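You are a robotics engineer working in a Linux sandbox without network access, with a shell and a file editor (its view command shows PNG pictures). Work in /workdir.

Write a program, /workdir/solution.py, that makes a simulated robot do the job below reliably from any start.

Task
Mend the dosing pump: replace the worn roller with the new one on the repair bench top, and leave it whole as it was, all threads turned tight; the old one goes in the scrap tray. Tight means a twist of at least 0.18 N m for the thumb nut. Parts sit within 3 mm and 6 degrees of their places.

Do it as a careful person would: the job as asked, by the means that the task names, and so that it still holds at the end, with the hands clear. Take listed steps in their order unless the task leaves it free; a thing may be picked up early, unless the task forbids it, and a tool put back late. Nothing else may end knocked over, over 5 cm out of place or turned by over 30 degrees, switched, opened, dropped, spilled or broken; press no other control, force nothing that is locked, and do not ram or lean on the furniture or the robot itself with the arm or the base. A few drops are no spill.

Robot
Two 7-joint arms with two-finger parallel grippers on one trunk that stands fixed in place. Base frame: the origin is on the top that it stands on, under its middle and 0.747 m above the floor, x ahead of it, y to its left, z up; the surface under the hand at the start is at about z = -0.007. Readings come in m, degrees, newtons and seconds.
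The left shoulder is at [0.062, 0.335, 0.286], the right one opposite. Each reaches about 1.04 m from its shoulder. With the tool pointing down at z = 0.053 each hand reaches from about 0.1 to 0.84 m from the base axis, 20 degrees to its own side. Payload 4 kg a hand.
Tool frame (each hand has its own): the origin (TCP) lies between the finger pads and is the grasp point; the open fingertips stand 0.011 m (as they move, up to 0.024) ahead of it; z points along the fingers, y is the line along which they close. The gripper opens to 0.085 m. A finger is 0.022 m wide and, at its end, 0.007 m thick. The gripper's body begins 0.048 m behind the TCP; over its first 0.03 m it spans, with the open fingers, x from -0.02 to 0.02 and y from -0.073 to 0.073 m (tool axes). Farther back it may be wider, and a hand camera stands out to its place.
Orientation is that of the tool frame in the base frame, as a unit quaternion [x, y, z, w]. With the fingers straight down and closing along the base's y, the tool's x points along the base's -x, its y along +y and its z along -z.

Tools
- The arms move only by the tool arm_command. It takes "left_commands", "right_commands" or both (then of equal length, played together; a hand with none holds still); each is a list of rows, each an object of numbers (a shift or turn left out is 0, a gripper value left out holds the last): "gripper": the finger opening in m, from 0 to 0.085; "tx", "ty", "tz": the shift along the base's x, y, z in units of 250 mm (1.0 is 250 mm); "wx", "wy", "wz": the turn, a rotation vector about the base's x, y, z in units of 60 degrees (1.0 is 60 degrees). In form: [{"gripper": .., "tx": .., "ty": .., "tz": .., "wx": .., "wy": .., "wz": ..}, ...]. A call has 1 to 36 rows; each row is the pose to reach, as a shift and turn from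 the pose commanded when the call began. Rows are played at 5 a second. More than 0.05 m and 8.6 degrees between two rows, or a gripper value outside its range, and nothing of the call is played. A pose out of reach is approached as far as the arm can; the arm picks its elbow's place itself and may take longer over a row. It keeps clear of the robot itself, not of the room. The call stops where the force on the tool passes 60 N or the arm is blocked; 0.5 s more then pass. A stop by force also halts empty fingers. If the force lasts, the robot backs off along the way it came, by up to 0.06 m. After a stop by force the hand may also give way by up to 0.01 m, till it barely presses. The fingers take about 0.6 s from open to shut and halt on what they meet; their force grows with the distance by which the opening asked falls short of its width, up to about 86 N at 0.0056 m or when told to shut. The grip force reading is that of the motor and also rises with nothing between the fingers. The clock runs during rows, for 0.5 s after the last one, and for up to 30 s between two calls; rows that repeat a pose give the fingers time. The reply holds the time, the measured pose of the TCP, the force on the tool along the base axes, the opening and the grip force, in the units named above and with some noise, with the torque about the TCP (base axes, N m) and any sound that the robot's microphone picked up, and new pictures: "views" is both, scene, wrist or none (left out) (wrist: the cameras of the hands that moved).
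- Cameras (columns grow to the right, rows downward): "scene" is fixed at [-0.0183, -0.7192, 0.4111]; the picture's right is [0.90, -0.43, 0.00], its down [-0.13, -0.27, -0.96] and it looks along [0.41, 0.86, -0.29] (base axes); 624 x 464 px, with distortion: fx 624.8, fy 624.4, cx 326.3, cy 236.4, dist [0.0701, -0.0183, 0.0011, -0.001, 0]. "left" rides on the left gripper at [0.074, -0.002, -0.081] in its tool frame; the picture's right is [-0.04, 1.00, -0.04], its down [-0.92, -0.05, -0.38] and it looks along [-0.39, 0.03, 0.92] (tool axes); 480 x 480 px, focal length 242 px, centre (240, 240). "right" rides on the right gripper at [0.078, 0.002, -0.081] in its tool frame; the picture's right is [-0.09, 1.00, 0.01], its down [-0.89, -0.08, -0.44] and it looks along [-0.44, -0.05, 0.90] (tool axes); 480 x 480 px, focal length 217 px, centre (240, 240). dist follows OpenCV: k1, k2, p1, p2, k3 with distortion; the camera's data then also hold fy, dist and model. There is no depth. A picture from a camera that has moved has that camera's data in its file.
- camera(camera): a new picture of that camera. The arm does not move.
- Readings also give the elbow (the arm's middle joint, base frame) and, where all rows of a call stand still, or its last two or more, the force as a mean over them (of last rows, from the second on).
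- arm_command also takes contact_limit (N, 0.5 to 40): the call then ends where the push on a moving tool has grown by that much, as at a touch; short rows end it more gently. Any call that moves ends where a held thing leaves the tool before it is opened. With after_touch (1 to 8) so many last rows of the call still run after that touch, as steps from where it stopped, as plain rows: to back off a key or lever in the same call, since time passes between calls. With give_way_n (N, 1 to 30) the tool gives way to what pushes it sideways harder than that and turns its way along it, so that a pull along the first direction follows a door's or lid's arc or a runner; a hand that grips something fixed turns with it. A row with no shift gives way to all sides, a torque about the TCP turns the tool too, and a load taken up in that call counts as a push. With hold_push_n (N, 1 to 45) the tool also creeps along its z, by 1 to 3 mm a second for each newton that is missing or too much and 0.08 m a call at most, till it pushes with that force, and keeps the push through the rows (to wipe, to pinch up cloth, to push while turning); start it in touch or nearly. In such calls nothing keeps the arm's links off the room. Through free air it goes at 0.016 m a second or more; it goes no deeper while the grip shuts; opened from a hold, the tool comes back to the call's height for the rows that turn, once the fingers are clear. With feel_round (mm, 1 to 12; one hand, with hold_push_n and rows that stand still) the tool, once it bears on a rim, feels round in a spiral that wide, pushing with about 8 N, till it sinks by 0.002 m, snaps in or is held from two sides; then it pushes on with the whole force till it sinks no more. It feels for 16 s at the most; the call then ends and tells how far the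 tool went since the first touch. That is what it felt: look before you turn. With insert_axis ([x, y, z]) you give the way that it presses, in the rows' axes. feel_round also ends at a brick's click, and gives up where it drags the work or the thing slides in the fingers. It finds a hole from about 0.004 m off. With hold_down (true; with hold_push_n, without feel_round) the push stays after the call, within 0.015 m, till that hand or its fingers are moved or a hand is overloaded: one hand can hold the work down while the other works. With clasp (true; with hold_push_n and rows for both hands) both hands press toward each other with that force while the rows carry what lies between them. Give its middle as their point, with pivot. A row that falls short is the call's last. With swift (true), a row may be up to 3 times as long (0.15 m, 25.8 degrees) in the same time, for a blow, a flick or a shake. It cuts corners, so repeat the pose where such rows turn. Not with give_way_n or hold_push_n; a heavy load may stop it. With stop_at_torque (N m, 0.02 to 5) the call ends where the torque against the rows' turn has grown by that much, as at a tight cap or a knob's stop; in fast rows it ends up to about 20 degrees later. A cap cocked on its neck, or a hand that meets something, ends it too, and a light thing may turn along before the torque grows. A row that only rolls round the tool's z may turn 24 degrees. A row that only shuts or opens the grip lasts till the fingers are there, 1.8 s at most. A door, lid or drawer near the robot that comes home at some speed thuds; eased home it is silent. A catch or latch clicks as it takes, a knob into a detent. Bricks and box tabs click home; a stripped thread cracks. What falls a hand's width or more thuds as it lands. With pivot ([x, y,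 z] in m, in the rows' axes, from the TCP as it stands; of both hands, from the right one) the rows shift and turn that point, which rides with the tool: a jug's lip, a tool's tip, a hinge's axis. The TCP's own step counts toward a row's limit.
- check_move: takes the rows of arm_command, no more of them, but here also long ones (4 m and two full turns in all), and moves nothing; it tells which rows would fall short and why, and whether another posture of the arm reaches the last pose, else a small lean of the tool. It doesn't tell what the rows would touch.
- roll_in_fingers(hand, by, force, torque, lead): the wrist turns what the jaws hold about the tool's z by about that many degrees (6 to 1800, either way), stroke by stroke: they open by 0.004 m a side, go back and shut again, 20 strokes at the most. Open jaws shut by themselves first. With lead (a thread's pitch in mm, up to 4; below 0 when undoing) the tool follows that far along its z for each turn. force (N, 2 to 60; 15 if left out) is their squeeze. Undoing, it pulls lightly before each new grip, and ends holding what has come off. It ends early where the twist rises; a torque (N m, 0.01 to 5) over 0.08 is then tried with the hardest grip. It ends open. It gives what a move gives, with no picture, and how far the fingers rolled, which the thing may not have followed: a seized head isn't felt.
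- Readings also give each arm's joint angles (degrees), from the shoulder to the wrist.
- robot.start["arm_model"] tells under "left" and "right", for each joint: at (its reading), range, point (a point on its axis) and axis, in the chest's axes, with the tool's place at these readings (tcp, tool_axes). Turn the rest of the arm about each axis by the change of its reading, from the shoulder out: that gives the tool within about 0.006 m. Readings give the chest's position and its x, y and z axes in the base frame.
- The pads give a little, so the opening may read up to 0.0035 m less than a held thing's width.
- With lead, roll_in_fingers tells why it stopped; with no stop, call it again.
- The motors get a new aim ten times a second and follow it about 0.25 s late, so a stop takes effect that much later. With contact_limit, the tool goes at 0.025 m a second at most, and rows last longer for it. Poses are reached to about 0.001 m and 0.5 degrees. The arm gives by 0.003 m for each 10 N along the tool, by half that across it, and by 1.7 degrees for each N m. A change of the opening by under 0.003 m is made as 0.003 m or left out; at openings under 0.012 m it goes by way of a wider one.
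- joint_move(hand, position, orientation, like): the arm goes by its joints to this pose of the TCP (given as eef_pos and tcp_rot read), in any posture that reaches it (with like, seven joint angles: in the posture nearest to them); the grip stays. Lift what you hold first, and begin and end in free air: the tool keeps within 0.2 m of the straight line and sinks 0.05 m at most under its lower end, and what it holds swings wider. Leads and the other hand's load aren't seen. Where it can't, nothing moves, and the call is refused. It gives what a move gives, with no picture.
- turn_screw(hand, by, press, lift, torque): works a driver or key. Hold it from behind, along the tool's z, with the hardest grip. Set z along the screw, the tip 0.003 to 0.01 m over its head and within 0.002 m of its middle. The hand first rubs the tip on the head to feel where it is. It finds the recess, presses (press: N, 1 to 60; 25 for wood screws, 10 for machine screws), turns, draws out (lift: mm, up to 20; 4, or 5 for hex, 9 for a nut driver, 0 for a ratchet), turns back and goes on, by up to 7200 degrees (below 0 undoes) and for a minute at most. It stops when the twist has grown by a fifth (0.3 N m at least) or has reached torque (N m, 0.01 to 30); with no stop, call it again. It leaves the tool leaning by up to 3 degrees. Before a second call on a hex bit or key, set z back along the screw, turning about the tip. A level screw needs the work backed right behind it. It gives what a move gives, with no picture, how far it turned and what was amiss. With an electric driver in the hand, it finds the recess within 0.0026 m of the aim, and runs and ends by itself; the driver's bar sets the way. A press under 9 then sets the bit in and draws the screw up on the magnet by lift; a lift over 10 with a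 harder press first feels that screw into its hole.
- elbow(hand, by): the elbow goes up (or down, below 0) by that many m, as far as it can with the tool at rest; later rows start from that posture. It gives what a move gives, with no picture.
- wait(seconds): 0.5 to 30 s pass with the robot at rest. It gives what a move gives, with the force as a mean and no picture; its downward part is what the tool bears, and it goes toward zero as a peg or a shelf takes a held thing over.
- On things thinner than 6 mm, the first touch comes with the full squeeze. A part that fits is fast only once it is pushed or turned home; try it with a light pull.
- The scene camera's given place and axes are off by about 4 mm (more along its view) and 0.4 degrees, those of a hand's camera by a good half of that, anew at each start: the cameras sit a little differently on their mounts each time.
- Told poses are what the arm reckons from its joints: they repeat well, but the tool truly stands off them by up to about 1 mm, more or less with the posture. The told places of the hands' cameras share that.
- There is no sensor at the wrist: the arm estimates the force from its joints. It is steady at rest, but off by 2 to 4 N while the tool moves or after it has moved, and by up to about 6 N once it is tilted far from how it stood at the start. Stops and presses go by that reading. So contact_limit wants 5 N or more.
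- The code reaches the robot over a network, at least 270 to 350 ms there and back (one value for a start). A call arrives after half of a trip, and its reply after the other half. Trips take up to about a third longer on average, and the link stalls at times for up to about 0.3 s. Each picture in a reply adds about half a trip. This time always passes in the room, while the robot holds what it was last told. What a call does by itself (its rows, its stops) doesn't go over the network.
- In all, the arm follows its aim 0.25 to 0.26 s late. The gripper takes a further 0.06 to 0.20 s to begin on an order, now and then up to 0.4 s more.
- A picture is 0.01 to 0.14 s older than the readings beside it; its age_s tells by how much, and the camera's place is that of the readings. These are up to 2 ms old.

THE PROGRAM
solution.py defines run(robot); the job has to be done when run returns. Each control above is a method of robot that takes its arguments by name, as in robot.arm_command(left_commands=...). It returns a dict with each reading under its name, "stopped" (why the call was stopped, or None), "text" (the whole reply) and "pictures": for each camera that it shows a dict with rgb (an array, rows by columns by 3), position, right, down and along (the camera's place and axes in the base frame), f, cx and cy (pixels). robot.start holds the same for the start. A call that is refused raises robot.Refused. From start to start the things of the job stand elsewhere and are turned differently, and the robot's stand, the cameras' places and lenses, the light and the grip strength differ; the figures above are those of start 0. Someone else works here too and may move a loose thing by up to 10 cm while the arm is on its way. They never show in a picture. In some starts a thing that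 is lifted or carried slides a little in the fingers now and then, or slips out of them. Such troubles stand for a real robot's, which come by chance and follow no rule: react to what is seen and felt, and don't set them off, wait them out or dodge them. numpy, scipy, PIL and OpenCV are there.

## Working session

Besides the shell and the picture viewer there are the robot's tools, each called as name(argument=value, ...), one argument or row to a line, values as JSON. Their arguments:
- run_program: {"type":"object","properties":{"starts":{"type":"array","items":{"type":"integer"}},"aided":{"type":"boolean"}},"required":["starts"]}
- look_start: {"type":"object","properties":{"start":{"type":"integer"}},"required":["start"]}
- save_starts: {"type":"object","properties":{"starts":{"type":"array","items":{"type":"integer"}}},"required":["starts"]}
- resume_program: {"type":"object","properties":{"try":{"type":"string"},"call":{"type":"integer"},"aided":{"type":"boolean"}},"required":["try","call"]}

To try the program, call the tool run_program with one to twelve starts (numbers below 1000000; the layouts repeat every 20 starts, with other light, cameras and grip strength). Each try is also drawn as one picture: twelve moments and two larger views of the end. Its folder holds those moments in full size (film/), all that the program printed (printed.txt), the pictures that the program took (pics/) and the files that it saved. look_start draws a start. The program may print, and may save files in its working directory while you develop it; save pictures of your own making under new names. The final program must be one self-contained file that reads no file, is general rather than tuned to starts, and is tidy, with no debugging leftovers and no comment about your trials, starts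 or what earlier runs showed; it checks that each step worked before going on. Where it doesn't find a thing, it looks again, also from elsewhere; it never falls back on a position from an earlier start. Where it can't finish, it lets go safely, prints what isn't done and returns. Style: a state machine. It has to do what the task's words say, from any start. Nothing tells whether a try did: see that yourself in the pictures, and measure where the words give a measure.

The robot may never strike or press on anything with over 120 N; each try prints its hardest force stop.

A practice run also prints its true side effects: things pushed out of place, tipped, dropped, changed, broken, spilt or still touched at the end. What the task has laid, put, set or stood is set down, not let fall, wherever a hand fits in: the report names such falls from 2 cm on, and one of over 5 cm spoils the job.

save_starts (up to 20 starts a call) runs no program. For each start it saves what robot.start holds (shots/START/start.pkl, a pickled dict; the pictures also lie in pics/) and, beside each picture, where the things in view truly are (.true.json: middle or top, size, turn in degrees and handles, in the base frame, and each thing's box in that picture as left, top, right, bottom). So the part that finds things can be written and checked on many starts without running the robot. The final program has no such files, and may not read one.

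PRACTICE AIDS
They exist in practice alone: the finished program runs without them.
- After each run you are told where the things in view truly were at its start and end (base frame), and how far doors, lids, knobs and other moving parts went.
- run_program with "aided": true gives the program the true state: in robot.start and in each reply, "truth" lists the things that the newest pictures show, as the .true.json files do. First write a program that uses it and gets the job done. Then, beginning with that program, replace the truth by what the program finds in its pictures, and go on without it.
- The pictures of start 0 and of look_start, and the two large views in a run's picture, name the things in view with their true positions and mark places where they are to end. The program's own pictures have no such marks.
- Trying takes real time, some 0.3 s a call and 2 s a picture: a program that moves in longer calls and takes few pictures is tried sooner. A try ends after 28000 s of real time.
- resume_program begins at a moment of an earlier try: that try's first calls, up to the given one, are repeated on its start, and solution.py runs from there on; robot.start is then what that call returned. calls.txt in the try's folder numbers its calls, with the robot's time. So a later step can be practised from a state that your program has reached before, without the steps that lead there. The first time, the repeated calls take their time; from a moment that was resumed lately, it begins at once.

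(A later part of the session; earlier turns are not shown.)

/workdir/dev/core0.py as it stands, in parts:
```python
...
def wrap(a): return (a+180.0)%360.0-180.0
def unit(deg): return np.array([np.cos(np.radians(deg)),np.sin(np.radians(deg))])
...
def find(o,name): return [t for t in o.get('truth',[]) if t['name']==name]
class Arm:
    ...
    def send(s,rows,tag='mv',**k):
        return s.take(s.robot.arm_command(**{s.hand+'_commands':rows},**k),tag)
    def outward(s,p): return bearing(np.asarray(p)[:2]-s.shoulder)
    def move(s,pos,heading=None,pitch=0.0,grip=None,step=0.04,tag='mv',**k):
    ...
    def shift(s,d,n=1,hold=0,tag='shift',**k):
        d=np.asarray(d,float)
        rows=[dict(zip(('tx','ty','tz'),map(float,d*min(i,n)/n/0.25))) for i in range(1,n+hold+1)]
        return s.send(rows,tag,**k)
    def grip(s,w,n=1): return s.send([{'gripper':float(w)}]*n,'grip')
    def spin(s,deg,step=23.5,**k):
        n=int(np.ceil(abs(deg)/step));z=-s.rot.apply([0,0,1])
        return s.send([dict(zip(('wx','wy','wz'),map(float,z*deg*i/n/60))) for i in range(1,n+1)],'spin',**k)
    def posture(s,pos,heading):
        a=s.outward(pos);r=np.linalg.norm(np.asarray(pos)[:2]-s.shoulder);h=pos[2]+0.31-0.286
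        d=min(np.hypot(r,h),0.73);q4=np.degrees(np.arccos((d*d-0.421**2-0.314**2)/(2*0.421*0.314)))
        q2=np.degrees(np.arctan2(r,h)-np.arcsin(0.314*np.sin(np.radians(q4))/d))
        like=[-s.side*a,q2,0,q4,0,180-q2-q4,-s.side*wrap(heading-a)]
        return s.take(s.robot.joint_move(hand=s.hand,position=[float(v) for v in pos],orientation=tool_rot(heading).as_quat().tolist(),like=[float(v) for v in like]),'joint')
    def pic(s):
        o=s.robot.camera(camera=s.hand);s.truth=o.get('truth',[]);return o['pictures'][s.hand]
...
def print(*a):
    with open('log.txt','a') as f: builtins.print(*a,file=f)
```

View /workdir/pics/m.png

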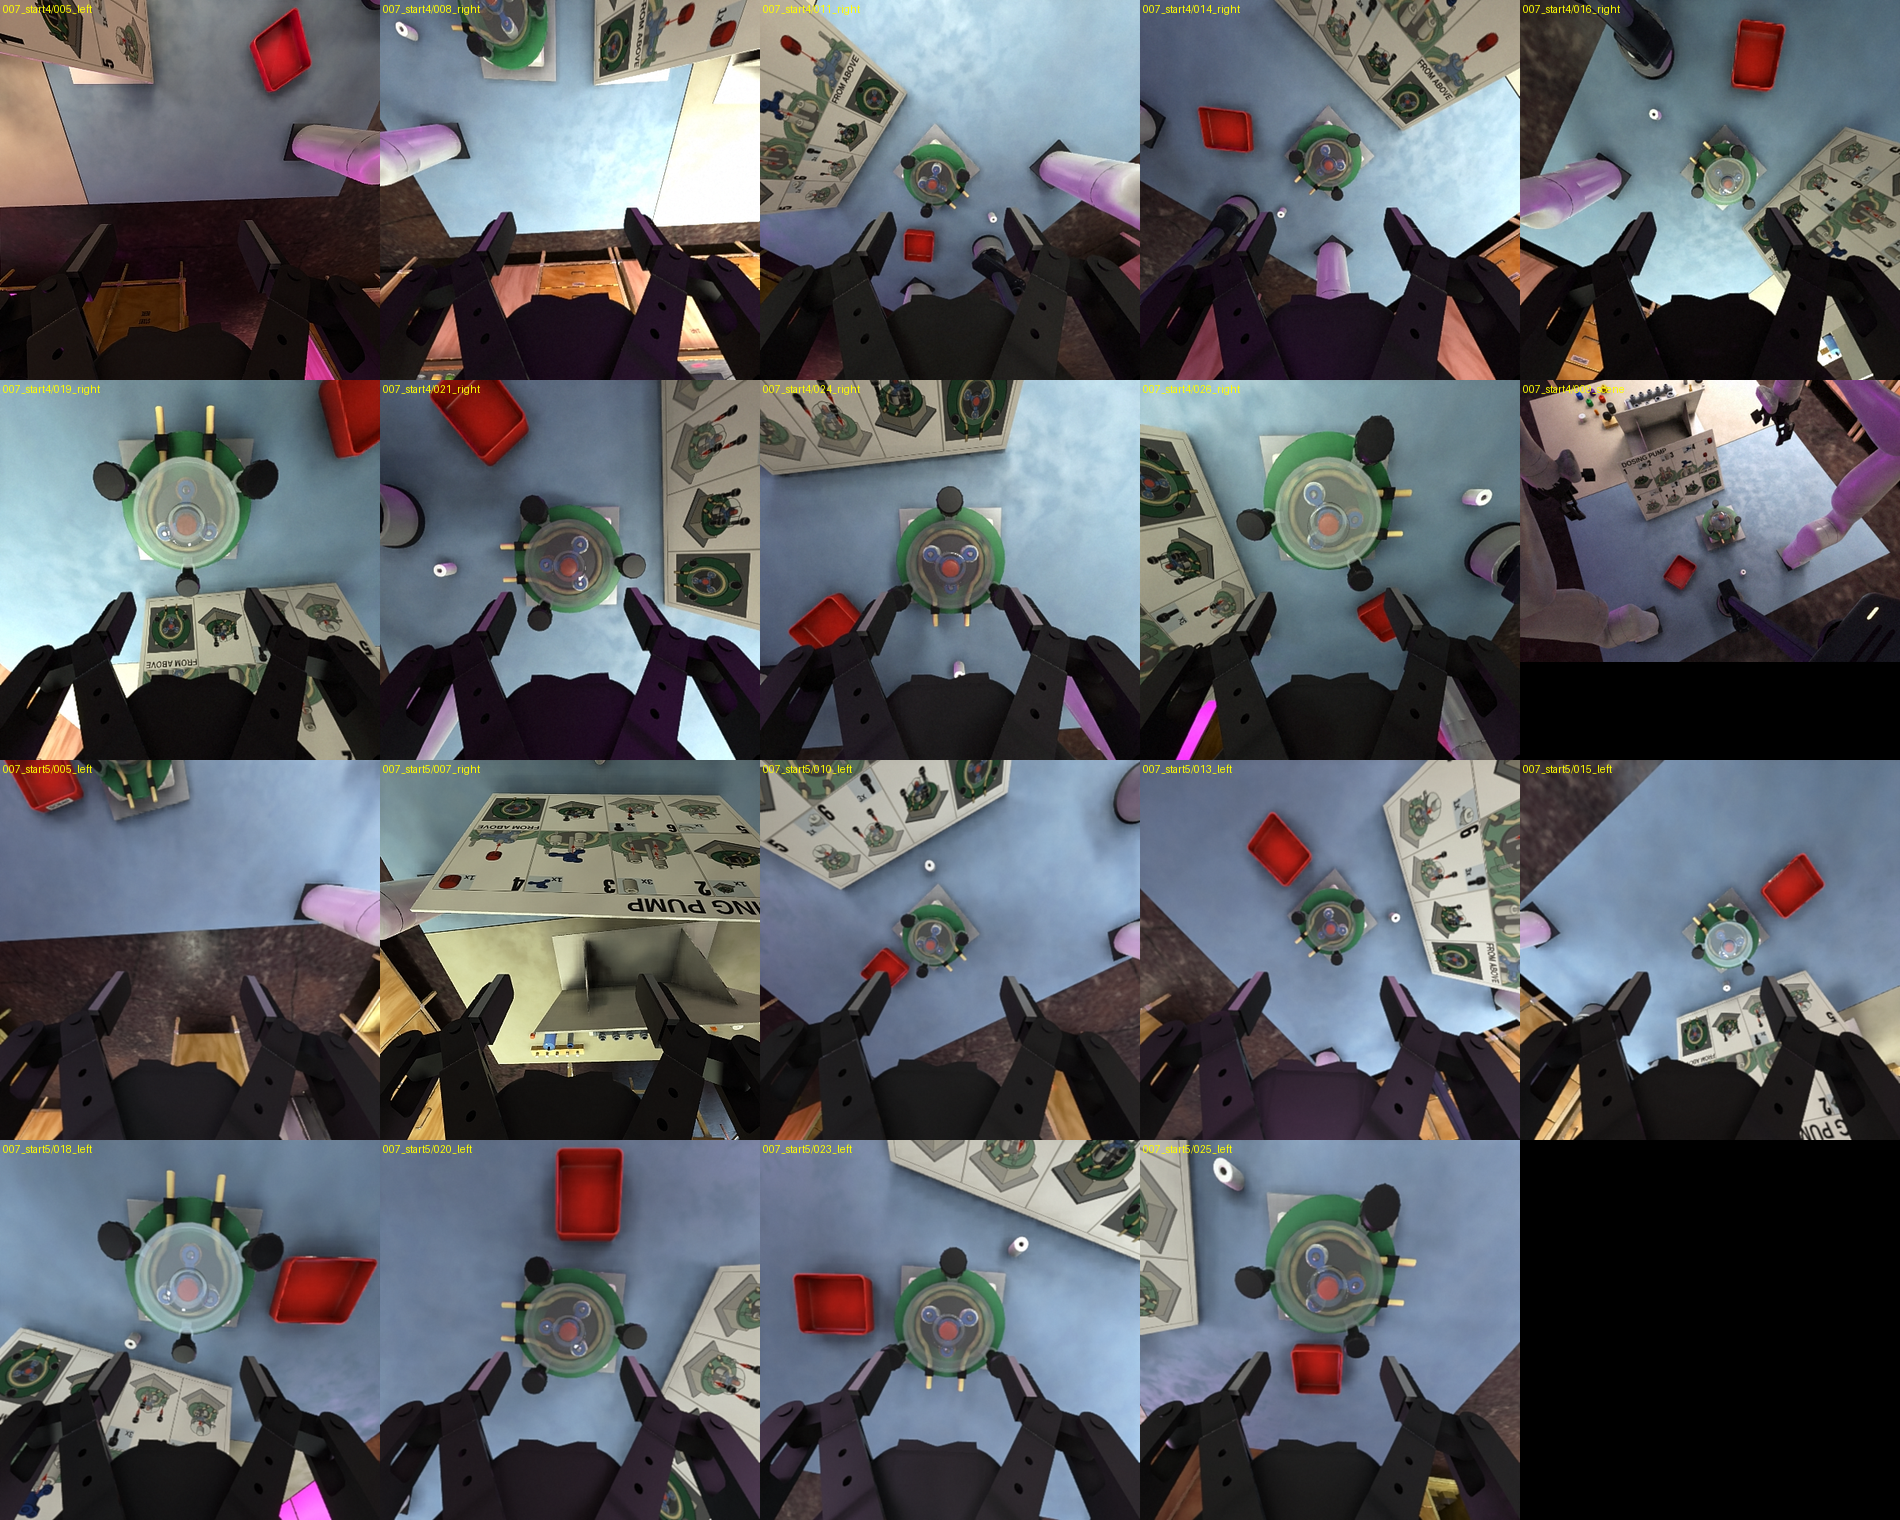

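```bash
cd /workdir; cat > dev/exp1.py <<'E'
def ahead(w): return 0.0245-0.0571*(1-np.sqrt(1-((w/2-0.005)/0.0571)**2))
def run(robot):
    arms={h:Arm(robot,h) for h in('left','right')}
    for a in arms.values(): a.move([*a.pos[:2],0.38])
    T=list(robot.start['truth'])
    for a in arms.values():
        a.posture([0.42,0.30*a.side,0.38],90*a.side);a.pic();T+=a.truth
    T={'truth':T}
    c=np.array(find(T,'shaft cap')[0]['centre'][:2]);body=find(T,'pump body')[0]
    z0=body['foot_top_z'][0];s=body['size'][1]/0.170;front=body['yaw']-90
    nuts=[];[nuts.append(t) for t in find(T,'thumb nut') if all(t['centre']!=n['centre'] for n in nuts)]
    tray=np.array(find(T,'head scrap')[0]['top']);new=np.array([t for t in find(T,'roller') if t['centre'][2]<0.04][0]['centre'][:2])
    a=arms['left' if c[1]>0 else 'right'];out=a.outward(c)
    H=lambda h:z0+s*h
    safe=H(0.127)+0.075
    if c[0]<0.4: spots=[(0.30,-0.27),(0.37,-0.29),(0.44,-0.30),(0.36,-0.42),(0.47,-0.38),(0.25,-0.34)]
    else: spots=[(0.50,0.17),(0.57,0.17),(0.64,0.17),(0.38,0.17),(0.47,0.25),(0.55,0.25)]
    def show(*names):
        for n in names: print('   TRUE',n,[(t['centre'],t['yaw'],t['tilt']) for t in a.truth if t['name']==n])
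    def views(p,z,rhos=(-90,0,90),name=None):
        o=a.outward(p)
        for rho in rhos:
            a.move([*(np.array(p)-0.035*unit(o+rho)),z],o+rho,0,grip=0.085);a.pic()
        if name:show(name)
    def park(p,drop,w,name):
        a.move([*a.pos[:2],safe]);a.pic();show(name)
        a.move([*p,safe],a.heading+wrap(a.outward(p)-a.outward(a.pos)))
        a.move([*p,drop+0.006]);a.shift([0,0,-0.012],n=8,contact_limit=6,tag='touch');a.pic();show(name)
        pose=(a.pos.copy(),a.heading)
        a.grip(w+0.014);a.shift([0,0,0.05],n=3);a.grip(0.085);a.pic();show(name);a.move([*p,safe])
        return pose
    def take(p,tip,w,heading,name,squeeze=0.004):
        a.move([*p,safe],heading,grip=w+0.014)
        a.move([*p,tip+ahead(w)+0.015],heading)
        a.move([*p,tip+ahead(w)],heading,contact_limit=8)
        a.grip(w-squeeze);a.pic();show(name)
    views(c,H(0.19))
    homes=[];parks=[]
    for i,n in enumerate(nuts):
        p=np.array(n['centre'][:2]);w=0.025*s;o=a.outward(p)
        take(p,n['foot_top_z'][1]-0.011*s,w,o-110,'thumb nut')
        for k in range(16):
            a.spin(230)
            z=a.pos[2]
            if k>=6:
                a.shift([0,0,0.003],tag='pull')
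                if a.pos[2]-z>0.002:break
            a.grip(w+0.008)
            a.spin(-230);a.move([*p,z+0.00064],o-110);a.grip(w-0.003)
        a.pic();show('thumb nut');homes.append(a.pos.copy())
        a.shift([0,0,0.02],n=4,contact_limit=10);a.move([*a.pos[:2],safe],o)
        parks.append(park(spots[i],H(0.041-0.011)+ahead(w),w,'thumb nut'))
    views(c,H(0.19))
    hd=front+180*round(wrap(out-front)/180)
    parts=[('pump cover',0.074,0.112,0.027),('shaft cap',0.108,0.111,0.017),('rotor plate',0.091,0.099,0.019)]
    for i,(name,foot,tip,w) in enumerate(parts):
        take(c,H(tip),w*s,hd,name,0.006);homes.append(a.pos.copy())
        for k in range(4):a.shift([0,0,0.004],n=2,tag='lift')
        a.shift([0,0,0.02],n=4);a.pic();show('pump body')
        parks.append(park(spots[3+i],H(tip-foot)+ahead(w*s),w*s,name))
        views(spots[3+i],H(0.15),(-60,60))
        a.move([*a.pos[:2],safe])
        views(c,H(0.16))
    a.move([*(c-0.01*unit(out)),H(0.16)],out,35);a.pic()
    p=c+0.0255*s*unit(front)
    take(p,H(0.079),0.02*s,hd,'worn roller');rh=a.pos.copy()
    a.shift([0,0,0.035],n=7,contact_limit=20);a.move([*a.pos[:2],safe]);a.pic()
    far=np.linalg.norm(tray[:2]-a.shoulder)>0.68
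    a.move([*tray[:2],safe],a.outward(tray),20*far);a.move([*tray[:2],H(0.055)],a.outward(tray),20*far)
    a.shift([0,0,-0.025],n=12,contact_limit=6,tag='touch');a.grip(0.035);a.shift([0,0,0.08],n=3);a.pic();show('worn roller');a.shift([0,0,0.08],n=3)
    a.move([*new,safe],a.outward(new))
    views(new,H(0.16),(-60,60))
    new=np.array([t for t in a.truth if t['name']=='roller' and t['centre'][2]<0.04][0]['centre'][:2])
    take(new,H(0.014),0.02*s,hd,'roller');a.move([*a.pos[:2],safe]);a.pic()
    def fit(home,depth,w,name,lim=8):
        a.move([*home[:2],safe],hd);a.move(home+[0,0,depth],hd);a.move(home+[0,0,depth],hd);a.pic();show(name)
        a.shift([0,0,-depth-0.012],n=20,contact_limit=lim,tag='insert');a.pic();show(name)
        if a.pos[2]>home[2]+0.0015:
            a.send([{}]*10,'feel',hold_push_n=15,feel_round=4);a.pic();show(name)
        a.send([{}]*10,'push',hold_push_n=40 if name=='shaft cap' else 10);print(a.pos-home)
        a.grip(w+0.014);a.move([*a.pos[:2],safe]);a.pic();show(name)
    fit(rh,0.04,0.02*s,'roller')
    views(c,H(0.16))
    for i in (2,1,0):
        name,foot,tip,w=parts[i];pos,h=parks[3+i]
        take(pos[:2],pos[2]-ahead(w*s),w*s,h,name,0.006);a.move([*a.pos[:2],safe])
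        fit(homes[3+i],(0.03,0.015,0.03)[i],w*s,name)
    for i in range(1):
        pos,h=parks[i];w=0.025*s;p=homes[i][:2];o=a.outward(p)
        take(pos[:2],pos[2]-ahead(w),w,h,'thumb nut');a.move([*a.pos[:2],safe])
        a.move([*p,safe],o+110);a.move(homes[i]+[0,0,0.015],o+110)
        a.shift([0,0,-0.03],n=15,contact_limit=6,tag='insert');a.pic();show('thumb nut')
        for k in range(7):
            a.spin(-230);z=a.pos[2];a.pic();show('thumb nut')
            a.grip(w+0.008);a.spin(230);a.move([*p,z-0.0005],o+110);a.grip(w-0.003)
        a.take(robot.roll_in_fingers(hand=a.hand,by=1800,lead=1,torque=0.25),'roll');a.pic();show('thumb nut','pump body')
E
cat dev/core0.py dev/exp1.py > solution.py
```

```text
(no output)
```

run_program(
  starts=[0,6],
  aided=true,
)

```text
start 0: the program ran to its end; ended at 984 s after 473 calls; force stops 1, the hardest at 60 N; side effects: none; picture: runs/008_start0/film.png
truly, at the start (base frame, m): roller middle [0.412, -0.19, 0.006], turned -104.0 degrees; roller middle [0.304, -0.146, 0.071], turned -84.0 degrees; roller middle [0.299, -0.102, 0.071], turned -84.0 degrees; rotor plate middle [0.282, -0.126, 0.092], turned -84.0 degrees; pump cover middle [0.3, -0.124, 0.093], turned -84.0 degrees; shaft cap middle [0.289, -0.126, 0.108], turned -84.0 degrees; thumb nut middle [0.351, -0.119, 0.092], turned -84.0 degrees; thumb nut middle [0.251, -0.075, 0.094], turned -58.0 degrees; thumb nut middle [0.263, -0.183, 0.092], turned -84.0 degrees; worn roller middle [0.263, -0.128, 0.071], turned -84.0 degrees; head scrap top [0.358, 0.172, -0.003], turned -97.0 degrees; leaflet middle [0.602, -0.06, 0.124], turned -88.0 degrees; pump body middle [0.287, -0.126, 0.052], turned -84.0 degrees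; scrap tray middle [0.358, 0.172, 0.008], turned -97.0 degrees; leaflet middle [0.855, -0.103, 0.124], turned 85.0 degrees
truly, at the end (base frame, m): roller middle [0.263, -0.128, 0.071], turned -101.0 degrees; roller middle [0.303, -0.147, 0.071], turned -67.0 degrees; roller middle [0.299, -0.103, 0.071], turned -98.0 degrees; rotor plate middle [0.244, -0.334, 0.001], turned -128.0 degrees; pump cover middle [0.304, -0.123, 0.112], turned -88.0 degrees; shaft cap middle [0.288, -0.126, 0.108], turned -80.0 degrees; thumb nut middle [0.349, -0.12, 0.111], turned 159.0 degrees; thumb nut middle [0.37, -0.289, 0.014], turned 176.0 degrees; thumb nut middle [0.44, -0.301, 0.014], turned 139.0 degrees; worn roller middle [0.358, 0.172, 0.01], turned -31.0 degrees; head scrap top [0.358, 0.172, -0.003], turned -97.0 degrees; pump body middle [0.287, -0.126, 0.052], turned -84.0 degrees; leaflet middle [0.602, -0.06, 0.124], turned -88.0 degrees; scrap tray middle [0.358, 0.172, 0.008], turned -97.0 degrees

start 6: the program ran to its end; ended at 1007 s after 497 calls; force stops 0; side effects: none; picture: runs/008_start6/film.png
truly, at the start (base frame, m): roller middle [0.387, 0.017, 0.01], turned -33.0 degrees; roller middle [0.513, -0.005, 0.081], turned -172.0 degrees; roller middle [0.56, 0.002, 0.081], turned -172.0 degrees; rotor plate middle [0.534, 0.019, 0.103], turned -172.0 degrees; pump cover middle [0.536, 0.0, 0.105], turned -172.0 degrees; shaft cap middle [0.535, 0.012, 0.12], turned -172.0 degrees; thumb nut middle [0.544, -0.055, 0.103], turned -172.0 degrees; thumb nut middle [0.589, 0.055, 0.104], turned 157.0 degrees; thumb nut middle [0.471, 0.038, 0.104], turned 42.0 degrees; worn roller middle [0.531, 0.04, 0.081], turned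 -172.0 degrees; head scrap top [0.795, 0.02, 0.0], turned 154.0 degrees; leaflet middle [0.406, -0.245, 0.123], turned -170.0 degrees; pump body middle [0.534, 0.014, 0.059], turned -172.0 degrees
truly, at the end (base frame, m): roller middle [0.529, 0.037, 0.081], turned -37.0 degrees; roller middle [0.511, -0.008, 0.081], turned -171.0 degrees; roller middle [0.559, -0.001, 0.081], turned -171.0 degrees; rotor plate middle [0.532, 0.016, 0.103], turned -171.0 degrees; pump cover middle [0.535, -0.004, 0.105], turned -171.0 degrees; shaft cap middle [0.533, 0.009, 0.12], turned -173.0 degrees; thumb nut middle [0.614, -0.184, 0.008], turned 153.0 degrees; thumb nut middle [0.571, 0.17, 0.018], turned -175.0 degrees; thumb nut middle [0.64, 0.169, 0.018], turned 177.0 degrees; worn roller middle [0.811, 0.013, 0.014], turned -118.0 degrees; head scrap top [0.795, 0.02, 0.0], turned 154.0 degrees; pump body middle [0.533, 0.011, 0.059], turned -171.0 degrees; leaflet middle [0.406, -0.245, 0.123], turned -170.0 degrees; scrap tray middle [0.795, 0.02, 0.011], turned 154.0 degrees; leaflet middle [0.539, -0.581, 0.123], turned 5.0 degrees
```

```bash
cd /workdir; wc runs/008*/log.txt; grep -E "pull|touch|lift|insert|feel|push|roll|TRUE|^\[" runs/008_start0/log.txt | sed 's/ q \[[^]]*\]//' | cut -c1-230 | head -120
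```

```text
   447  14027  72843 runs/008_start0/log.txt
   471  11945  63041 runs/008_start6/log.txt
   918  25972 135884 total
   TRUE thumb nut [([0.351, -0.119, 0.092], -84.0, 0), ([0.251, -0.075, 0.094], -58.0, 0), ([0.263, -0.183, 0.092], -84.0, 0)]
r pull t=126.2/191 [351.4, -119.1, 135.4] h156.2 p-0.1 r0.0 w24.4 gf22 F [-1.9, -1.2, -6.4] Tz 0.01  
r pull t=139.8/220 [351.9, -119.5, 136.8] h156.0 p-0.3 r0.3 w24.4 gf22 F [3.5, -1.2, -5.3] Tz 0.01  
r pull t=153.1/248 [350.8, -119.0, 137.9] h156.1 p-0.3 r0.3 w24.0 gf22 F [0.8, 4.3, -5.6] Tz -0.03  
r pull t=165.6/271 [351.2, -119.2, 139.1] h156.0 p-0.6 r0.5 w24.4 gf23 F [1.3, -2.2, -5.5] Tz -0.01  
r pull t=178.1/297 [351.8, -119.4, 141.8] h156.0 p0.3 r-0.3 w24.4 gf20 F [1.3, 1.9, -1.7] Tz -0.01  
   TRUE thumb nut [([0.351, -0.12, 0.101], -72.0, 1), ([0.252, -0.075, 0.094], -58.0, 0), ([0.263, -0.183, 0.092], -84.0, 0)]
   TRUE thumb nut [([0.351, -0.119, 0.154], 168.0, 0), ([0.252, -0.075, 0.094], -58.0, 0), ([0.263, -0.183, 0.092], -84.0, 0)]
r touch t=191.3/313 [300.4, -270.2, 55.1] h14.2 p-0.4 r-0.5 w24.4 gf20 F [0.7, 0.4, 2.3] Tz -0.01 stopped in row 3 (right hand): the force on the tool changed by as much as was asked; the commanded pose now lies on the row's line,
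   TRUE thumb nut [([0.3, -0.269, 0.014], 146.0, 2), ([0.252, -0.075, 0.094], -58.0, 0), ([0.263, -0.183, 0.092], -84.0, 0)]
   TRUE thumb nut [([0.299, -0.269, 0.014], 146.0, 0), ([0.252, -0.075, 0.094], -58.0, 0), ([0.263, -0.183, 0.092], -84.0, 0)]
   TRUE thumb nut [([0.299, -0.269, 0.014], 146.0, 0), ([0.252, -0.075, 0.094], -58.0, 0), ([0.263, -0.183, 0.092], -84.0, 0)]
r pull t=277.0/449 [251.5, -75.0, 140.5] h173.5 p-0.4 r-0.2 w24.4 gf22 F [0.7, 3.0, 1.1] Tz 0.09  ['stops so far: 1, the hardest at 60 N']
r pull t=288.9/470 [251.6, -75.2, 142.5] h173.5 p0.0 r0.5 w24.0 gf23 F [-0.4, 0.0, 0.8] Tz 0.04  ['stops so far: 1, the hardest at 60 N']
   TRUE thumb nut [([0.299, -0.269, 0.014], 146.0, 0), ([0.251, -0.075, 0.102], -17.0, 0), ([0.263, -0.183, 0.092], -84.0, 0)]
   TRUE thumb nut [([0.299, -0.269, 0.014], 146.0, 0), ([0.252, -0.074, 0.153], -138.0, 0), ([0.263, -0.183, 0.092], -84.0, 0)]
r touch t=302.9/486 [369.9, -289.2, 56.4] h7.5 p-0.3 r-0.1 w22.8 gf12 F [-1.0, 0.5, 2.8] Tz 0.19 stopped in row 3 (right hand): the force on the tool changed by as much as was asked; the commanded pose now lies on the row's line, 
   TRUE thumb nut [([0.299, -0.269, 0.014], 146.0, 0), ([0.37, -0.289, 0.014], 176.0, 0), ([0.263, -0.183, 0.092], -84.0, 0)]
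   TRUE thumb nut [([0.299, -0.269, 0.014], 146.0, 0), ([0.37, -0.289, 0.014], 176.0, 0), ([0.263, -0.183, 0.092], -84.0, 0)]
   TRUE thumb nut [([0.299, -0.269, 0.014], 146.0, 0), ([0.37, -0.289, 0.014], 176.0, 0), ([0.263, -0.183, 0.092], -84.0, 0)]
r pull t=392.8/634 [263.8, -183.9, 133.2] h156.5 p-0.4 r0.1 w24.4 gf22 F [2.0, -0.6, -5.0] Tz -0.06  ['stops so far: 1, the hardest at 60 N']
r pull t=406.4/655 [263.5, -183.4, 134.7] h156.3 p-0.2 r0.2 w24.4 gf22 F [-1.1, -0.1, -5.6] Tz 0.09  ['stops so far: 1, the hardest at 60 N']
r pull t=419.8/676 [264.0, -183.6, 136.8] h156.2 p-0.2 r-0.2 w24.0 gf22 F [1.0, -1.1, -6.8] Tz -0.06  ['stops so far: 1, the hardest at 60 N']
r pull t=432.9/697 [263.9, -183.5, 138.0] h156.5 p-0.2 r0.2 w24.4 gf22 F [2.6, -1.8, -7.9] Tz -0.03  ['stops so far: 1, the hardest at 60 N']
r pull t=446.1/719 [263.0, -183.3, 140.8] h156.0 p-0.2 r0.4 w24.4 gf22 F [0.0, -0.1, 0.9] Tz 0.02  ['stops so far: 1, the hardest at 60 N']
   TRUE thumb nut [([0.299, -0.269, 0.014], 146.0, 0), ([0.37, -0.289, 0.014], 176.0, 0), ([0.263, -0.183, 0.102], -70.0, 1)]
   TRUE thumb nut [([0.299, -0.269, 0.014], 146.0, 0), ([0.37, -0.289, 0.014], 176.0, 0), ([0.263, -0.183, 0.155], 171.0, 1)]
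r touch t=460.6/732 [440.2, -301.1, 53.2] h4.8 p0.1 r0.0 w24.4 gf22 F [-0.3, 0.0, 1.5] Tz 0.13 stopped in row 3 (right hand): the force on the tool changed by as much as was asked; the commanded pose now lies on the row's line, as
   TRUE thumb nut [([0.299, -0.269, 0.014], 146.0, 0), ([0.37, -0.289, 0.014], 176.0, 0), ([0.44, -0.301, 0.014], 139.0, 0)]
   TRUE thumb nut [([0.299, -0.269, 0.014], 146.0, 0), ([0.37, -0.289, 0.014], 176.0, 0), ([0.44, -0.301, 0.014], 139.0, 0)]
   TRUE pump cover [([0.3, -0.125, 0.093], -84.0, 0)]
r lift t=488.4/752 [289.1, -125.7, 133.5] h5.7 p-0.2 r-0.0 w33.2 gf86 F [-0.6, -1.4, 0.9] Tz -0.01  ['stops so far: 1, the hardest at 60 N']
r lift t=489.7/753 [289.1, -125.5, 137.9] h5.7 p-0.2 r-0.1 w33.2 gf85 F [0.2, -0.1, 1.5] Tz 0.01  ['stops so far: 1, the hardest at 60 N']
r lift t=491.0/754 [288.8, -125.8, 141.4] h5.7 p-0.2 r-0.0 w33.2 gf86 F [-0.3, 0.3, 1.1] Tz 0.02  ['stops so far: 1, the hardest at 60 N']
r lift t=492.2/756 [289.1, -125.6, 146.0] h5.7 p-0.1 r-0.1 w33.2 gf86 F [-1.0, -0.1, -0.1] Tz 0.1  ['stops so far: 1, the hardest at 60 N']
   TRUE pump body [([0.287, -0.126, 0.052], -84.0, 0)]
   TRUE pump cover [([0.3, -0.125, 0.158], -84.0, 1)]
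r touch t=502.6/767 [360.2, -419.8, 56.7] h-52.7 p-0.2 r-0.2 w33.2 gf85 F [-1.4, -0.7, 2.5] Tz 0.07 stopped in row 6 (right hand): the force on the tool changed by as much as was asked; the commanded pose now lies on the row's lin
   TRUE pump cover [([0.367, -0.429, 0.02], -142.0, 0)]
   TRUE pump cover [([0.367, -0.429, 0.02], -142.0, 0)]
   TRUE shaft cap [([0.289, -0.126, 0.108], -84.0, 0)]
r lift t=539.8/794 [288.5, -125.7, 128.9] h5.7 p0.2 r0.4 w16.8 gf65 F [-0.1, -2.7, -8.9] Tz -0.03  ['stops so far: 1, the hardest at 60 N']
r lift t=541.1/797 [288.5, -125.7, 128.9] h5.7 p0.2 r0.4 w16.8 gf64 F [0.5, -2.2, -22.5] Tz -0.03  ['stops so far: 1, the hardest at 60 N']
r lift t=542.4/799 [288.3, -125.7, 128.9] h5.7 p0.2 r0.4 w16.8 gf65 F [0.5, -0.3, -33.7] Tz -0.05  ['stops so far: 1, the hardest at 60 N']
r lift t=544.4/802 [288.3, -125.4, 144.3] h5.7 p0.3 r0.1 w16.8 gf65 F [0.9, 0.4, 2.4] Tz -0.11  ['heard: pop', 'stops so far: 1, the hardest at 60 N']
   TRUE pump body [([0.287, -0.126, 0.052], -84.0, 0)]
   TRUE shaft cap [([0.288, -0.125, 0.174], -84.0, 1)]
r touch t=555.6/812 [470.5, -378.0, 21.5] h-43.0 p-0.0 r0.3 w16.8 gf65 F [-1.4, -0.6, 2.7] Tz -0.05 stopped in row 7 (right hand): the force on the tool changed by as much as was asked; the commanded pose now lies on the row's lin
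   TRUE shaft cap [([0.471, -0.378, 0.0], -133.0, 0)]
   TRUE shaft cap [([0.471, -0.378, 0.0], -133.0, 0)]
   TRUE rotor plate [([0.282, -0.127, 0.092], -84.0, 0)]
r lift t=594.5/839 [289.5, -125.7, 120.4] h5.7 p0.4 r-0.2 w20.4 gf86 F [-2.2, -0.1, 1.3] Tz -0.03  ['stops so far: 1, the hardest at 60 N']
r lift t=595.8/840 [289.4, -125.6, 124.1] h5.8 p0.4 r-0.2 w20.4 gf86 F [-0.3, 0.4, 1.9] Tz -0.12  ['stops so far: 1, the hardest at 60 N']
r lift t=597.0/841 [289.4, -125.6, 128.2] h5.7 p0.4 r-0.2 w20.4 gf85 F [-1.3, -0.1, 1.5] Tz 0.1  ['stops so far: 1, the hardest at 60 N']
r lift t=598.3/842 [289.1, -125.9, 131.7] h5.7 p0.4 r-0.2 w20.4 gf86 F [-1.6, -0.5, 1.2] Tz -0.05  ['stops so far: 1, the hardest at 60 N']
   TRUE pump body [([0.287, -0.126, 0.052], -84.0, 0)]
   TRUE rotor plate [([0.282, -0.127, 0.171], -84.0, 1)]
r touch t=612.6/853 [251.9, -340.1, 108.2] h-38.7 p-0.2 r0.3 w20.4 gf85 F [-0.7, 0.3, 1.8] Tz 0.02  ['right hand out of reach, approached as far as the arm can: row 7 (row 7: joint 4 at its end (1 is at the shoulder); short by 0.0
   TRUE rotor plate [([0.246, -0.335, 0.084], -128.0, 1)]
   TRUE rotor plate [([0.244, -0.334, 0.001], -128.0, 0)]
   TRUE worn roller [([0.263, -0.128, 0.071], -84.0, 0)]
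r touch t=663.1/886 [358.1, 172.1, 35.4] h59.2 p0.1 r-0.1 w19.6 gf34 F [-2.3, -0.1, 2.0] Tz -0.01 stopped in row 10 (right hand): the force on the tool changed by as much as was asked; the commanded pose now lies on the row's line
   TRUE worn roller [([0.358, 0.172, 0.01], -31.0, 0)]
   TRUE roller [([0.412, -0.19, 0.006], -104.0, 0), ([0.304, -0.147, 0.071], -84.0, 0), ([0.299, -0.103, 0.071], -84.0, 0)]
   TRUE roller [([0.263, -0.128, 0.114], -101.0, 0), ([0.304, -0.147, 0.071], -84.0, 0), ([0.299, -0.103, 0.071], -84.0, 0)]
r insert t=698.7/911 [264.1, -128.3, 94.2] h6.1 p0.0 r0.0 w19.2 gf32 F [-1.1, -0.2, 3.4] Tz -0.01 stopped in row 19 (right hand): the force on the tool changed by as much as was asked; the commanded pose now lies on the row's line
   TRUE roller [([0.263, -0.128, 0.071], -101.0, 0), ([0.304, -0.147, 0.071], -84.0, 0), ([0.299, -0.103, 0.071], -84.0, 0)]
r push t=702.1/916 [264.1, -128.3, 94.1] h6.1 p0.1 r0.0 w19.2 gf32 F [-1.8, -1.3, 9.7] Tz 0.01  ['stops so far: 1, the hardest at 60 N']
[ 0.0003  0.0002 -0.0028]
   TRUE roller [([0.263, -0.128, 0.071], -101.0, 0), ([0.304, -0.147, 0.071], -84.0, 0), ([0.299, -0.103, 0.071], -84.0, 0)]
   TRUE rotor plate [([0.244, -0.334, 0.001], -128.0, 0)]
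   TRUE rotor plate [([0.244, -0.334, 0.001], -128.0, 0)]
r insert t=740.4/938 [291.2, -125.4, 106.9] h5.7 p0.3 r0.1 w12.8 gf0 F [-1.0, 1.0, 7.4] Tz 0.0  ['stops so far: 1, the hardest at 60 N']
   TRUE rotor plate [([0.244, -0.334, 0.001], -128.0, 0)]
r push t=743.8/944 [290.7, -125.4, 102.3] h5.7 p0.3 r0.0 w12.4 gf0 F [-1.5, -0.6, 9.6] Tz -0.09  ['stops so far: 1, the hardest at 60 N']
[ 0.0013  0.0005 -0.014 ]
   TRUE rotor plate [([0.244, -0.334, 0.001], -128.0, 0)]
   TRUE shaft cap [([0.471, -0.378, 0.0], -133.0, 0)]
   TRUE shaft cap [([0.288, -0.126, 0.123], -83.0, 1)]
r insert t=767.6/962 [288.6, -126.1, 130.3] h6.0 p-0.4 r-0.3 w16.8 gf69 F [-0.2, 0.7, 3.3] Tz 0.01 stopped in row 13 (right hand): the force on the tool changed by as much as was asked; the commanded pose now lies on the row's lin
   TRUE shaft cap [([0.289, -0.126, 0.109], -83.0, 1)]
r push t=771.0/966 [288.2, -125.9, 129.1] h6.1 p-0.1 r0.2 w16.8 gf69 F [-3.5, -6.2, 40.3] Tz -0.02  ['heard: snap', 'stops so far: 1, the hardest at 60 N']
[-0.0004 -0.0002  0.0002]
   TRUE shaft cap [([0.288, -0.126, 0.108], -83.0, 0)]
   TRUE pump cover [([0.367, -0.429, 0.02], -142.0, 0)]
   TRUE pump cover [([0.301, -0.123, 0.124], -80.0, 1)]
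r insert t=793.6/982 [289.6, -124.9, 148.1] h6.4 p-0.3 r-0.2 w33.2 gf86 F [0.1, 0.7, 3.0] Tz 0.01 stopped in row 7 (right hand): the force on the tool changed by as much as was asked; the commanded pose now lies on the row's line,
   TRUE pump cover [([0.301, -0.123, 0.112], -80.0, 1)]
r feel t=811.4/1010 [286.3, -124.6, 147.7] h7.3 p-0.2 r0.1 w33.2 gf86 F [0.1, -0.4, 10.0] Tz 0.1  ['the right tool went since the first touch: [-0.0033, 0.0, -0.0002]', 'stops so far: 1, the hardest at 60 N']
   TRUE pump cover [([0.298, -0.122, 0.112], -79.0, 0)]
r push t=814.8/1016 [286.0, -123.6, 147.6] h7.2 p-0.2 r-0.0 w33.2 gf86 F [-2.8, -0.3, 13.6] Tz -0.13  ['stops so far: 1, the hardest at 60 N']
[-0.0033  0.002   0.0178]
   TRUE pump cover [([0.295, -0.125, 0.109], -80.0, 7)]
   TRUE thumb nut [([0.3, -0.27, 0.014], 145.0, 1), ([0.37, -0.289, 0.014], 176.0, 0), ([0.44, -0.301, 0.014], 139.0, 0)]
r insert t=834.0/1032 [351.9, -119.3, 152.5] h145.7 p-0.1 r0.0 w24.4 gf24 F [-1.1, -0.1, 4.2] Tz -0.07 stopped in row 5 (right hand): the force on the tool changed by as much as was asked; the commanded pose now lies on the row's 
   TRUE thumb nut [([0.352, -0.12, 0.111], -83.0, 1), ([0.37, -0.289, 0.014], 176.0, 0), ([0.44, -0.301, 0.014], 139.0, 0)]
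   TRUE thumb nut [([0.352, -0.119, 0.111], 47.0, 1), ([0.37, -0.289, 0.014], 176.0, 0), ([0.44, -0.301, 0.014], 139.0, 0)]
   TRUE thumb nut [([0.352, -0.119, 0.112], 177.0, 2), ([0.37, -0.289, 0.014], 176.0, 0), ([0.44, -0.301, 0.014], 139.0, 0)]
   TRUE thumb nut [([0.352, -0.12, 0.111], -53.0, 0), ([0.37, -0.289, 0.014], 176.0, 0), ([0.44, -0.301, 0.014], 139.0, 0)]
   TRUE thumb nut [([0.353, -0.118, 0.111], 77.0, 1), ([0.37, -0.289, 0.014], 176.0, 0), ([0.44, -0.301, 0.014], 139.0, 0)]
   TRUE thumb nut [([0.351, -0.119, 0.111], -153.0, 3), ([0.37, -0.289, 0.014], 176.0, 0), ([0.44, -0.301, 0.014], 139.0, 0)]
   TRUE thumb nut [([0.351, -0.12, 0.111], -22.0, 0), ([0.37, -0.289, 0.014], 176.0, 0), ([0.44, -0.301, 0.014], 139.0, 0)]
   TRUE thumb nut [([0.351, -0.118, 0.111], 107.0, 1), ([0.37, -0.289, 0.014], 176.0, 0), ([0.44, -0.301, 0.014], 139.0, 0)]
r roll t=983.0/1179 [349.7, -117.1, 149.5] h-164.8 p-0.0 r0.3 w35.6 gf0 F [-0.2, -0.3, 3.0] Tz 0.05  ['stops so far: 1, the hardest at 60 N', 'fingers rolled: 1030.0', 'strokes: 6']
   TRUE thumb nut [([0.349, -0.12, 0.111], 159.0, 0), ([0.37, -0.289, 0.014], 176.0, 0), ([0.44, -0.301, 0.014], 139.0, 0)]
   TRUE pump body [([0.287, -0.126, 0.052], -84.0, 0)]
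```

```bash
cd /workdir; cat > lg.sh <<'E'
#!/bin/bash
sed -E "s/ q \[[^]]*\]//; s/'?stops so far[^']*'?,? ?//; s/: the force on the tool changed by as much as was asked.*/ TOUCH/; s/ \((right|left) hand\)//; s/\[\]$//; s/, /,/g" | cut -c1-${1:-170}
E
chmod +x lg.sh; grep -n -B5 -A3 -m1 "hardest" runs/008_start0/log.txt | cut -c1-420; echo; grep -m1 "touch" runs/008_start0/log.txt | cut -c100-; echo ----; grep -vE "spin|grip| mv" runs/008_start6/log.txt | ./lg.sh 125 | sed -n '1,14p'
```

```text
70-r shift t=180.3/302 [350.9, -119.4, 162.1] h156.0 p0.5 r-0.6 w24.4 gf20 F [-0.5, 0.9, -0.5] Tz 0.08 q [-14, 55, -91, 113, 56, 78, 60]  
71-r mv t=184.3/306 [351.8, -119.5, 195.3] h35.7 p0.0 r0.0 w24.4 gf21 F [0.4, 0.0, 0.2] Tz 0.17 q [-11, 30, -67, 110, 31, 61, -33]  
72-r mv t=185.4/307 [351.6, -119.7, 195.1] h36.1 p0.0 r0.0 w24.4 gf20 F [0.3, 0.0, 0.1] Tz 0.16 q [-11, 30, -67, 110, 31, 61, -33]  
73-   TRUE thumb nut [([0.351, -0.119, 0.154], 168.0, 0), ([0.252, -0.075, 0.094], -58.0, 0), ([0.263, -0.183, 0.092], -84.0, 0)]
74-r mv t=187.9/309 [299.7, -269.9, 194.5] h14.4 p0.1 r0.2 w24.4 gf20 F [-0.6, 0.9, 1.2] Tz 0.05 q [-59, 12, -81, 128, 15, 51, -18]  
75:r mv t=189.9/311 [300.2, -270.2, 55.2] h14.2 p-0.4 r-0.6 w24.4 gf21 F [0.1, 0.6, 3.0] Tz 0.01 q [-17, 31, -39, 140, 51, 24, -53] stopped in row 4 (right hand): the force on the tool passed its limit at 60 N (the readings are from after the stop); the commanded pose is now the measured one ['stops so far: 1, the hardest at 60 N', 'stopped in row 4 (right hand): the force on the tool passed its limit at 60 N (the re
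76-r touch t=191.3/313 [300.4, -270.2, 55.1] h14.2 p-0.4 r-0.5 w24.4 gf20 F [0.7, 0.4, 2.3] Tz -0.01 q [-16, 30, -39, 140, 51, 24, -53] stopped in row 3 (right hand): the force on the tool changed by as much as was asked; the commanded pose now lies on the row's line, as far along as the tool got ['stops so far: 1, the hardest at 60 N', "stopped in row 3 (right hand): the force on the tool changed by as much as was a
77-   TRUE thumb nut [([0.3, -0.269, 0.014], 146.0, 2), ([0.252, -0.075, 0.094], -58.0, 0), ([0.263, -0.183, 0.092], -84.0, 0)]
78-r grip t=193.4/315 [300.3, -270.2, 55.1] h14.2 p-0.4 r-0.5 w39.2 gf0 F [0.7, 0.4, 2.1] Tz 0.0 q [-16, 30, -39, 140, 51, 24, -53]  ['stops so far: 1, the hardest at 60 N']

 [-16, 30, -39, 140, 51, 24, -53] stopped in row 3 (right hand): the force on the tool changed by as much as was asked; the commanded pose now lies on the row's line, as far along as the tool got ['stops so far: 1, the hardest at 60 N', "stopped in row 3 (right hand): the force on the tool changed by as much as was asked; the commanded pose now lies on the row's line, as far along as the tool got"]
----
l joint t=15.0/7 [420.2,299.7,380.2] h89.8 p0.1 r-0.1 w85.3 gf0 F [0.6,0.2,0.6] Tz 0.2  
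r joint t=28.9/15 [420.1,-299.5,379.7] h-90.2 p0.0 r0.2 w85.3 gf0 F [-0.2,1.5,-1.4] Tz 0.12  
   TRUE thumb nut [([0.544,-0.055,0.103],-172.0,0),([0.589,0.055,0.104],157.0,0),([0.471,0.038,0.104],42.0,0)]
l pull t=134.8/211 [544.3,-54.6,144.6] h82.0 p0.0 r0.0 w26.4 gf16 F [0.0,5.0,-3.5] Tz -0.06  
l pull t=148.9/241 [544.0,-54.8,145.8] h81.2 p-0.0 r0.4 w26.4 gf16 F [1.7,-0.9,-1.6] Tz 0.02  
l pull t=162.8/271 [544.0,-54.5,146.4] h81.9 p0.2 r-0.0 w26.4 gf16 F [2.7,2.5,-3.9] Tz 0.18  
l pull t=177.1/302 [544.2,-55.2,147.2] h81.9 p0.6 r-0.1 w26.7 gf16 F [2.9,2.8,-1.8] Tz 0.06  
l pull t=191.4/331 [543.1,-54.9,149.7] h81.6 p-0.2 r0.7 w26.4 gf17 F [0.7,0.2,0.3] Tz -0.01  
   TRUE thumb nut [([0.544,-0.056,0.113],-161.0,0),([0.588,0.054,0.104],157.0,0),([0.471,0.038,0.104],42.0,0)]
l shift t=193.7/337 [543.9,-54.2,170.7] h81.7 p-0.3 r0.8 w26.4 gf17 F [1.5,-0.2,0.3] Tz 0.0  
   TRUE thumb nut [([0.543,-0.055,0.172],79.0,1),([0.588,0.054,0.104],157.0,0),([0.471,0.038,0.104],42.0,0)]
l touch t=205.9/347 [500.8,170.1,55.3] h-20.0 p-0.1 r0.0 w26.4 gf17 F [0.3,1.1,2.6] Tz -0.09 stopped in row 6 TOUCH
   TRUE thumb nut [([0.501,0.17,0.019],97.0,1),([0.588,0.054,0.104],157.0,0),([0.471,0.038,0.104],42.0,0)]
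l shift t=210.0/350 [499.6,171.1,106.6] h-20.0 p0.0 r0.1 w41.5 gf0 F [0.6,0.2,0.8] Tz -0.21  
```

```bash
cd /workdir; grep -nE "lift|insert|feel|push|roll|heard|pump body|^\[|left the|leaves" runs/008_start6/log.txt | ./lg.sh 200 | cut -c1-170
```

```text
241:l lift t=553.4/876 [534.4,12.2,144.7] h-82.3 p0.0 r0.0 w36.3 gf57 F [-0.4,1.6,0.3] Tz -0.05  
242:l lift t=554.6/878 [534.5,12.0,150.3] h-82.3 p0.0 r0.0 w36.3 gf57 F [0.3,0.0,0.3] Tz -0.12  
243:l lift t=555.9/880 [534.2,12.3,153.3] h-82.3 p0.0 r0.0 w36.3 gf57 F [0.9,0.3,0.2] Tz -0.26  
244:l lift t=557.1/881 [534.6,12.1,157.5] h-82.3 p0.0 r0.0 w36.3 gf57 F [1.2,0.3,0.3] Tz -0.08  
246:   TRUE pump body [([0.534,0.013,0.059],-172.0,0)]
269:l lift t=607.6/916 [533.9,11.3,142.1] h-81.6 p0.0 r-0.5 w18.0 gf34 F [1.6,-1.3,-7.1] Tz 0.09  
270:l lift t=609.6/920 [534.1,11.8,148.9] h-81.6 p-0.1 r-0.4 w18.0 gf34 F [1.0,0.5,2.2] Tz 0.06  ['heard: pop']
271:l lift t=611.6/922 [535.1,11.9,153.6] h-81.6 p-0.1 r-0.4 w18.0 gf33 F [0.9,-0.1,0.2] Tz 0.01  
272:l lift t=612.9/923 [534.6,11.6,157.8] h-81.6 p-0.1 r-0.4 w18.0 gf34 F [-0.2,-0.2,0.7] Tz -0.07  
274:   TRUE pump body [([0.534,0.013,0.059],-172.0,0)]
297:l lift t=662.6/955 [534.4,11.4,132.4] h-82.1 p0.1 r-0.2 w22.3 gf56 F [0.0,-0.3,0.5] Tz 0.04  
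298:l lift t=663.9/956 [534.3,11.5,136.6] h-82.1 p0.0 r-0.2 w22.3 gf56 F [-0.9,-1.0,-0.3] Tz -0.07  
299:l lift t=665.2/957 [534.7,11.2,139.8] h-82.1 p0.0 r-0.2 w22.3 gf56 F [-0.6,-0.2,-0.3] Tz -0.05  
300:l lift t=666.4/958 [534.9,11.1,143.8] h-82.1 p0.0 r-0.2 w22.3 gf56 F [0.5,-0.1,-0.1] Tz -0.02  
302:   TRUE pump body [([0.534,0.013,0.059],-172.0,0)]
325:   TRUE worn roller [([0.531,0.039,0.081],-171.0,0)]
333:   TRUE worn roller [([0.811,0.013,0.014],-118.0,0)]
342:   TRUE roller [([0.387,0.017,0.01],-34.0,0),([0.512,-0.005,0.081],-171.0,0),([0.56,0.002,0.081],-172.0,0)]
347:   TRUE roller [([0.531,0.04,0.12],-34.0,0),([0.512,-0.005,0.081],-171.0,0),([0.56,0.002,0.081],-172.0,0)]
348:l insert t=762.2/1024 [530.7,38.6,139.1] h-82.2 p0.1 r-0.1 w20.8 gf22 F [0.3,-0.2,1.4] Tz 0.01 stopped in row 6 TOUCH
349:   TRUE roller [([0.531,0.039,0.113],-34.0,0),([0.512,-0.005,0.081],-171.0,0),([0.56,0.002,0.081],-172.0,0)]
350:l feel t=782.1/1062 [527.7,35.9,102.1] h-81.8 p0.4 r-0.6 w20.8 gf21 F [2.5,1.4,10.8] Tz -0.07  ['the left tool went since the first touch: [-0.0029,-0.003,-0.004]']
351:   TRUE roller [([0.528,0.037,0.081],-37.0,0),([0.511,-0.008,0.081],-171.0,0),([0.558,-0.001,0.081],-171.0,0)]
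352:l push t=785.7/1069 [527.7,35.8,102.1] h-81.9 p0.4 r-0.5 w20.8 gf21 F [3.5,1.1,8.7] Tz -0.1  
353:[-0.0027 -0.0037 -0.0039]
356:   TRUE roller [([0.528,0.037,0.081],-37.0,0),([0.511,-0.008,0.081],-171.0,0),([0.558,-0.001,0.081],-171.0,0)]
370:l insert t=821.9/1095 [534.9,12.2,155.3] h-82.3 p-0.1 r0.2 w22.3 gf56 F [-0.3,-0.8,1.0] Tz -0.04 stopped in row 6 TOUCH
372:l feel t=828.1/1107 [533.2,7.1,127.2] h-82.0 p0.1 r-0.1 w22.3 gf56 F [-0.7,1.4,2.5] Tz -0.14 stopped in row 10: it sank and bears again,or is held from two sides; the
374:l push t=831.5/1120 [533.5,6.8,127.1] h-82.0 p0.2 r-0.1 w22.3 gf56 F [-2.8,3.5,10.0] Tz -0.13  
375:[-0.0011 -0.0046 -0.0007]
389:l insert t=854.7/1140 [534.4,11.1,152.4] h-81.9 p-0.1 r0.1 w18.0 gf34 F [-0.2,0.6,1.4] Tz 0.05 stopped in row 9 TOUCH
391:l feel t=859.5/1149 [532.6,8.3,143.1] h-82.1 p0.5 r-0.3 w18.0 gf34 F [1.1,-0.7,0.9] Tz -0.32 stopped in row 10: it sank and bears again,or is held from two sides; the
393:l push t=862.8/1161 [532.8,7.1,135.0] h-82.1 p1.0 r-0.4 w18.0 gf35 F [-10.4,4.8,39.5] Tz -0.15  
394:[-0.0011 -0.0043 -0.0071]
408:l insert t=884.0/1183 [535.5,11.4,162.8] h-82.3 p0.1 r-0.1 w36.3 gf57 F [0.4,1.2,1.0] Tz 0.08 stopped in row 8 TOUCH
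410:l feel t=890.2/1199 [533.6,8.7,142.1] h-82.6 p-0.3 r-0.2 w36.3 gf57 F [0.0,0.3,1.7] Tz -0.06 stopped in row 10: it sank and bears again,or is held from two sides; the
412:l push t=893.7/1209 [533.4,8.1,142.0] h-82.6 p-0.1 r-0.3 w36.3 gf57 F [-3.0,2.1,9.2] Tz 0.0  
413:[-0.0015 -0.0037  0.0003]
425:l insert t=915.3/1226 [543.2,-54.1,155.3] h71.6 p-0.1 r0.1 w26.4 gf20 F [1.4,0.9,3.2] Tz 0.03 stopped in row 8 TOUCH
469:l roll t=1006.0/1285 [543.2,-54.6,153.2] h71.3 p-0.3 r-0.2 w0.0 gf42 F [0.9,0.5,2.3] Tz -0.12 the jaws are shut,and hold nothing ['fingers rolled: 0.0','strokes: 0','
471:   TRUE pump body [([0.533,0.011,0.059],-171.0,0)]
```

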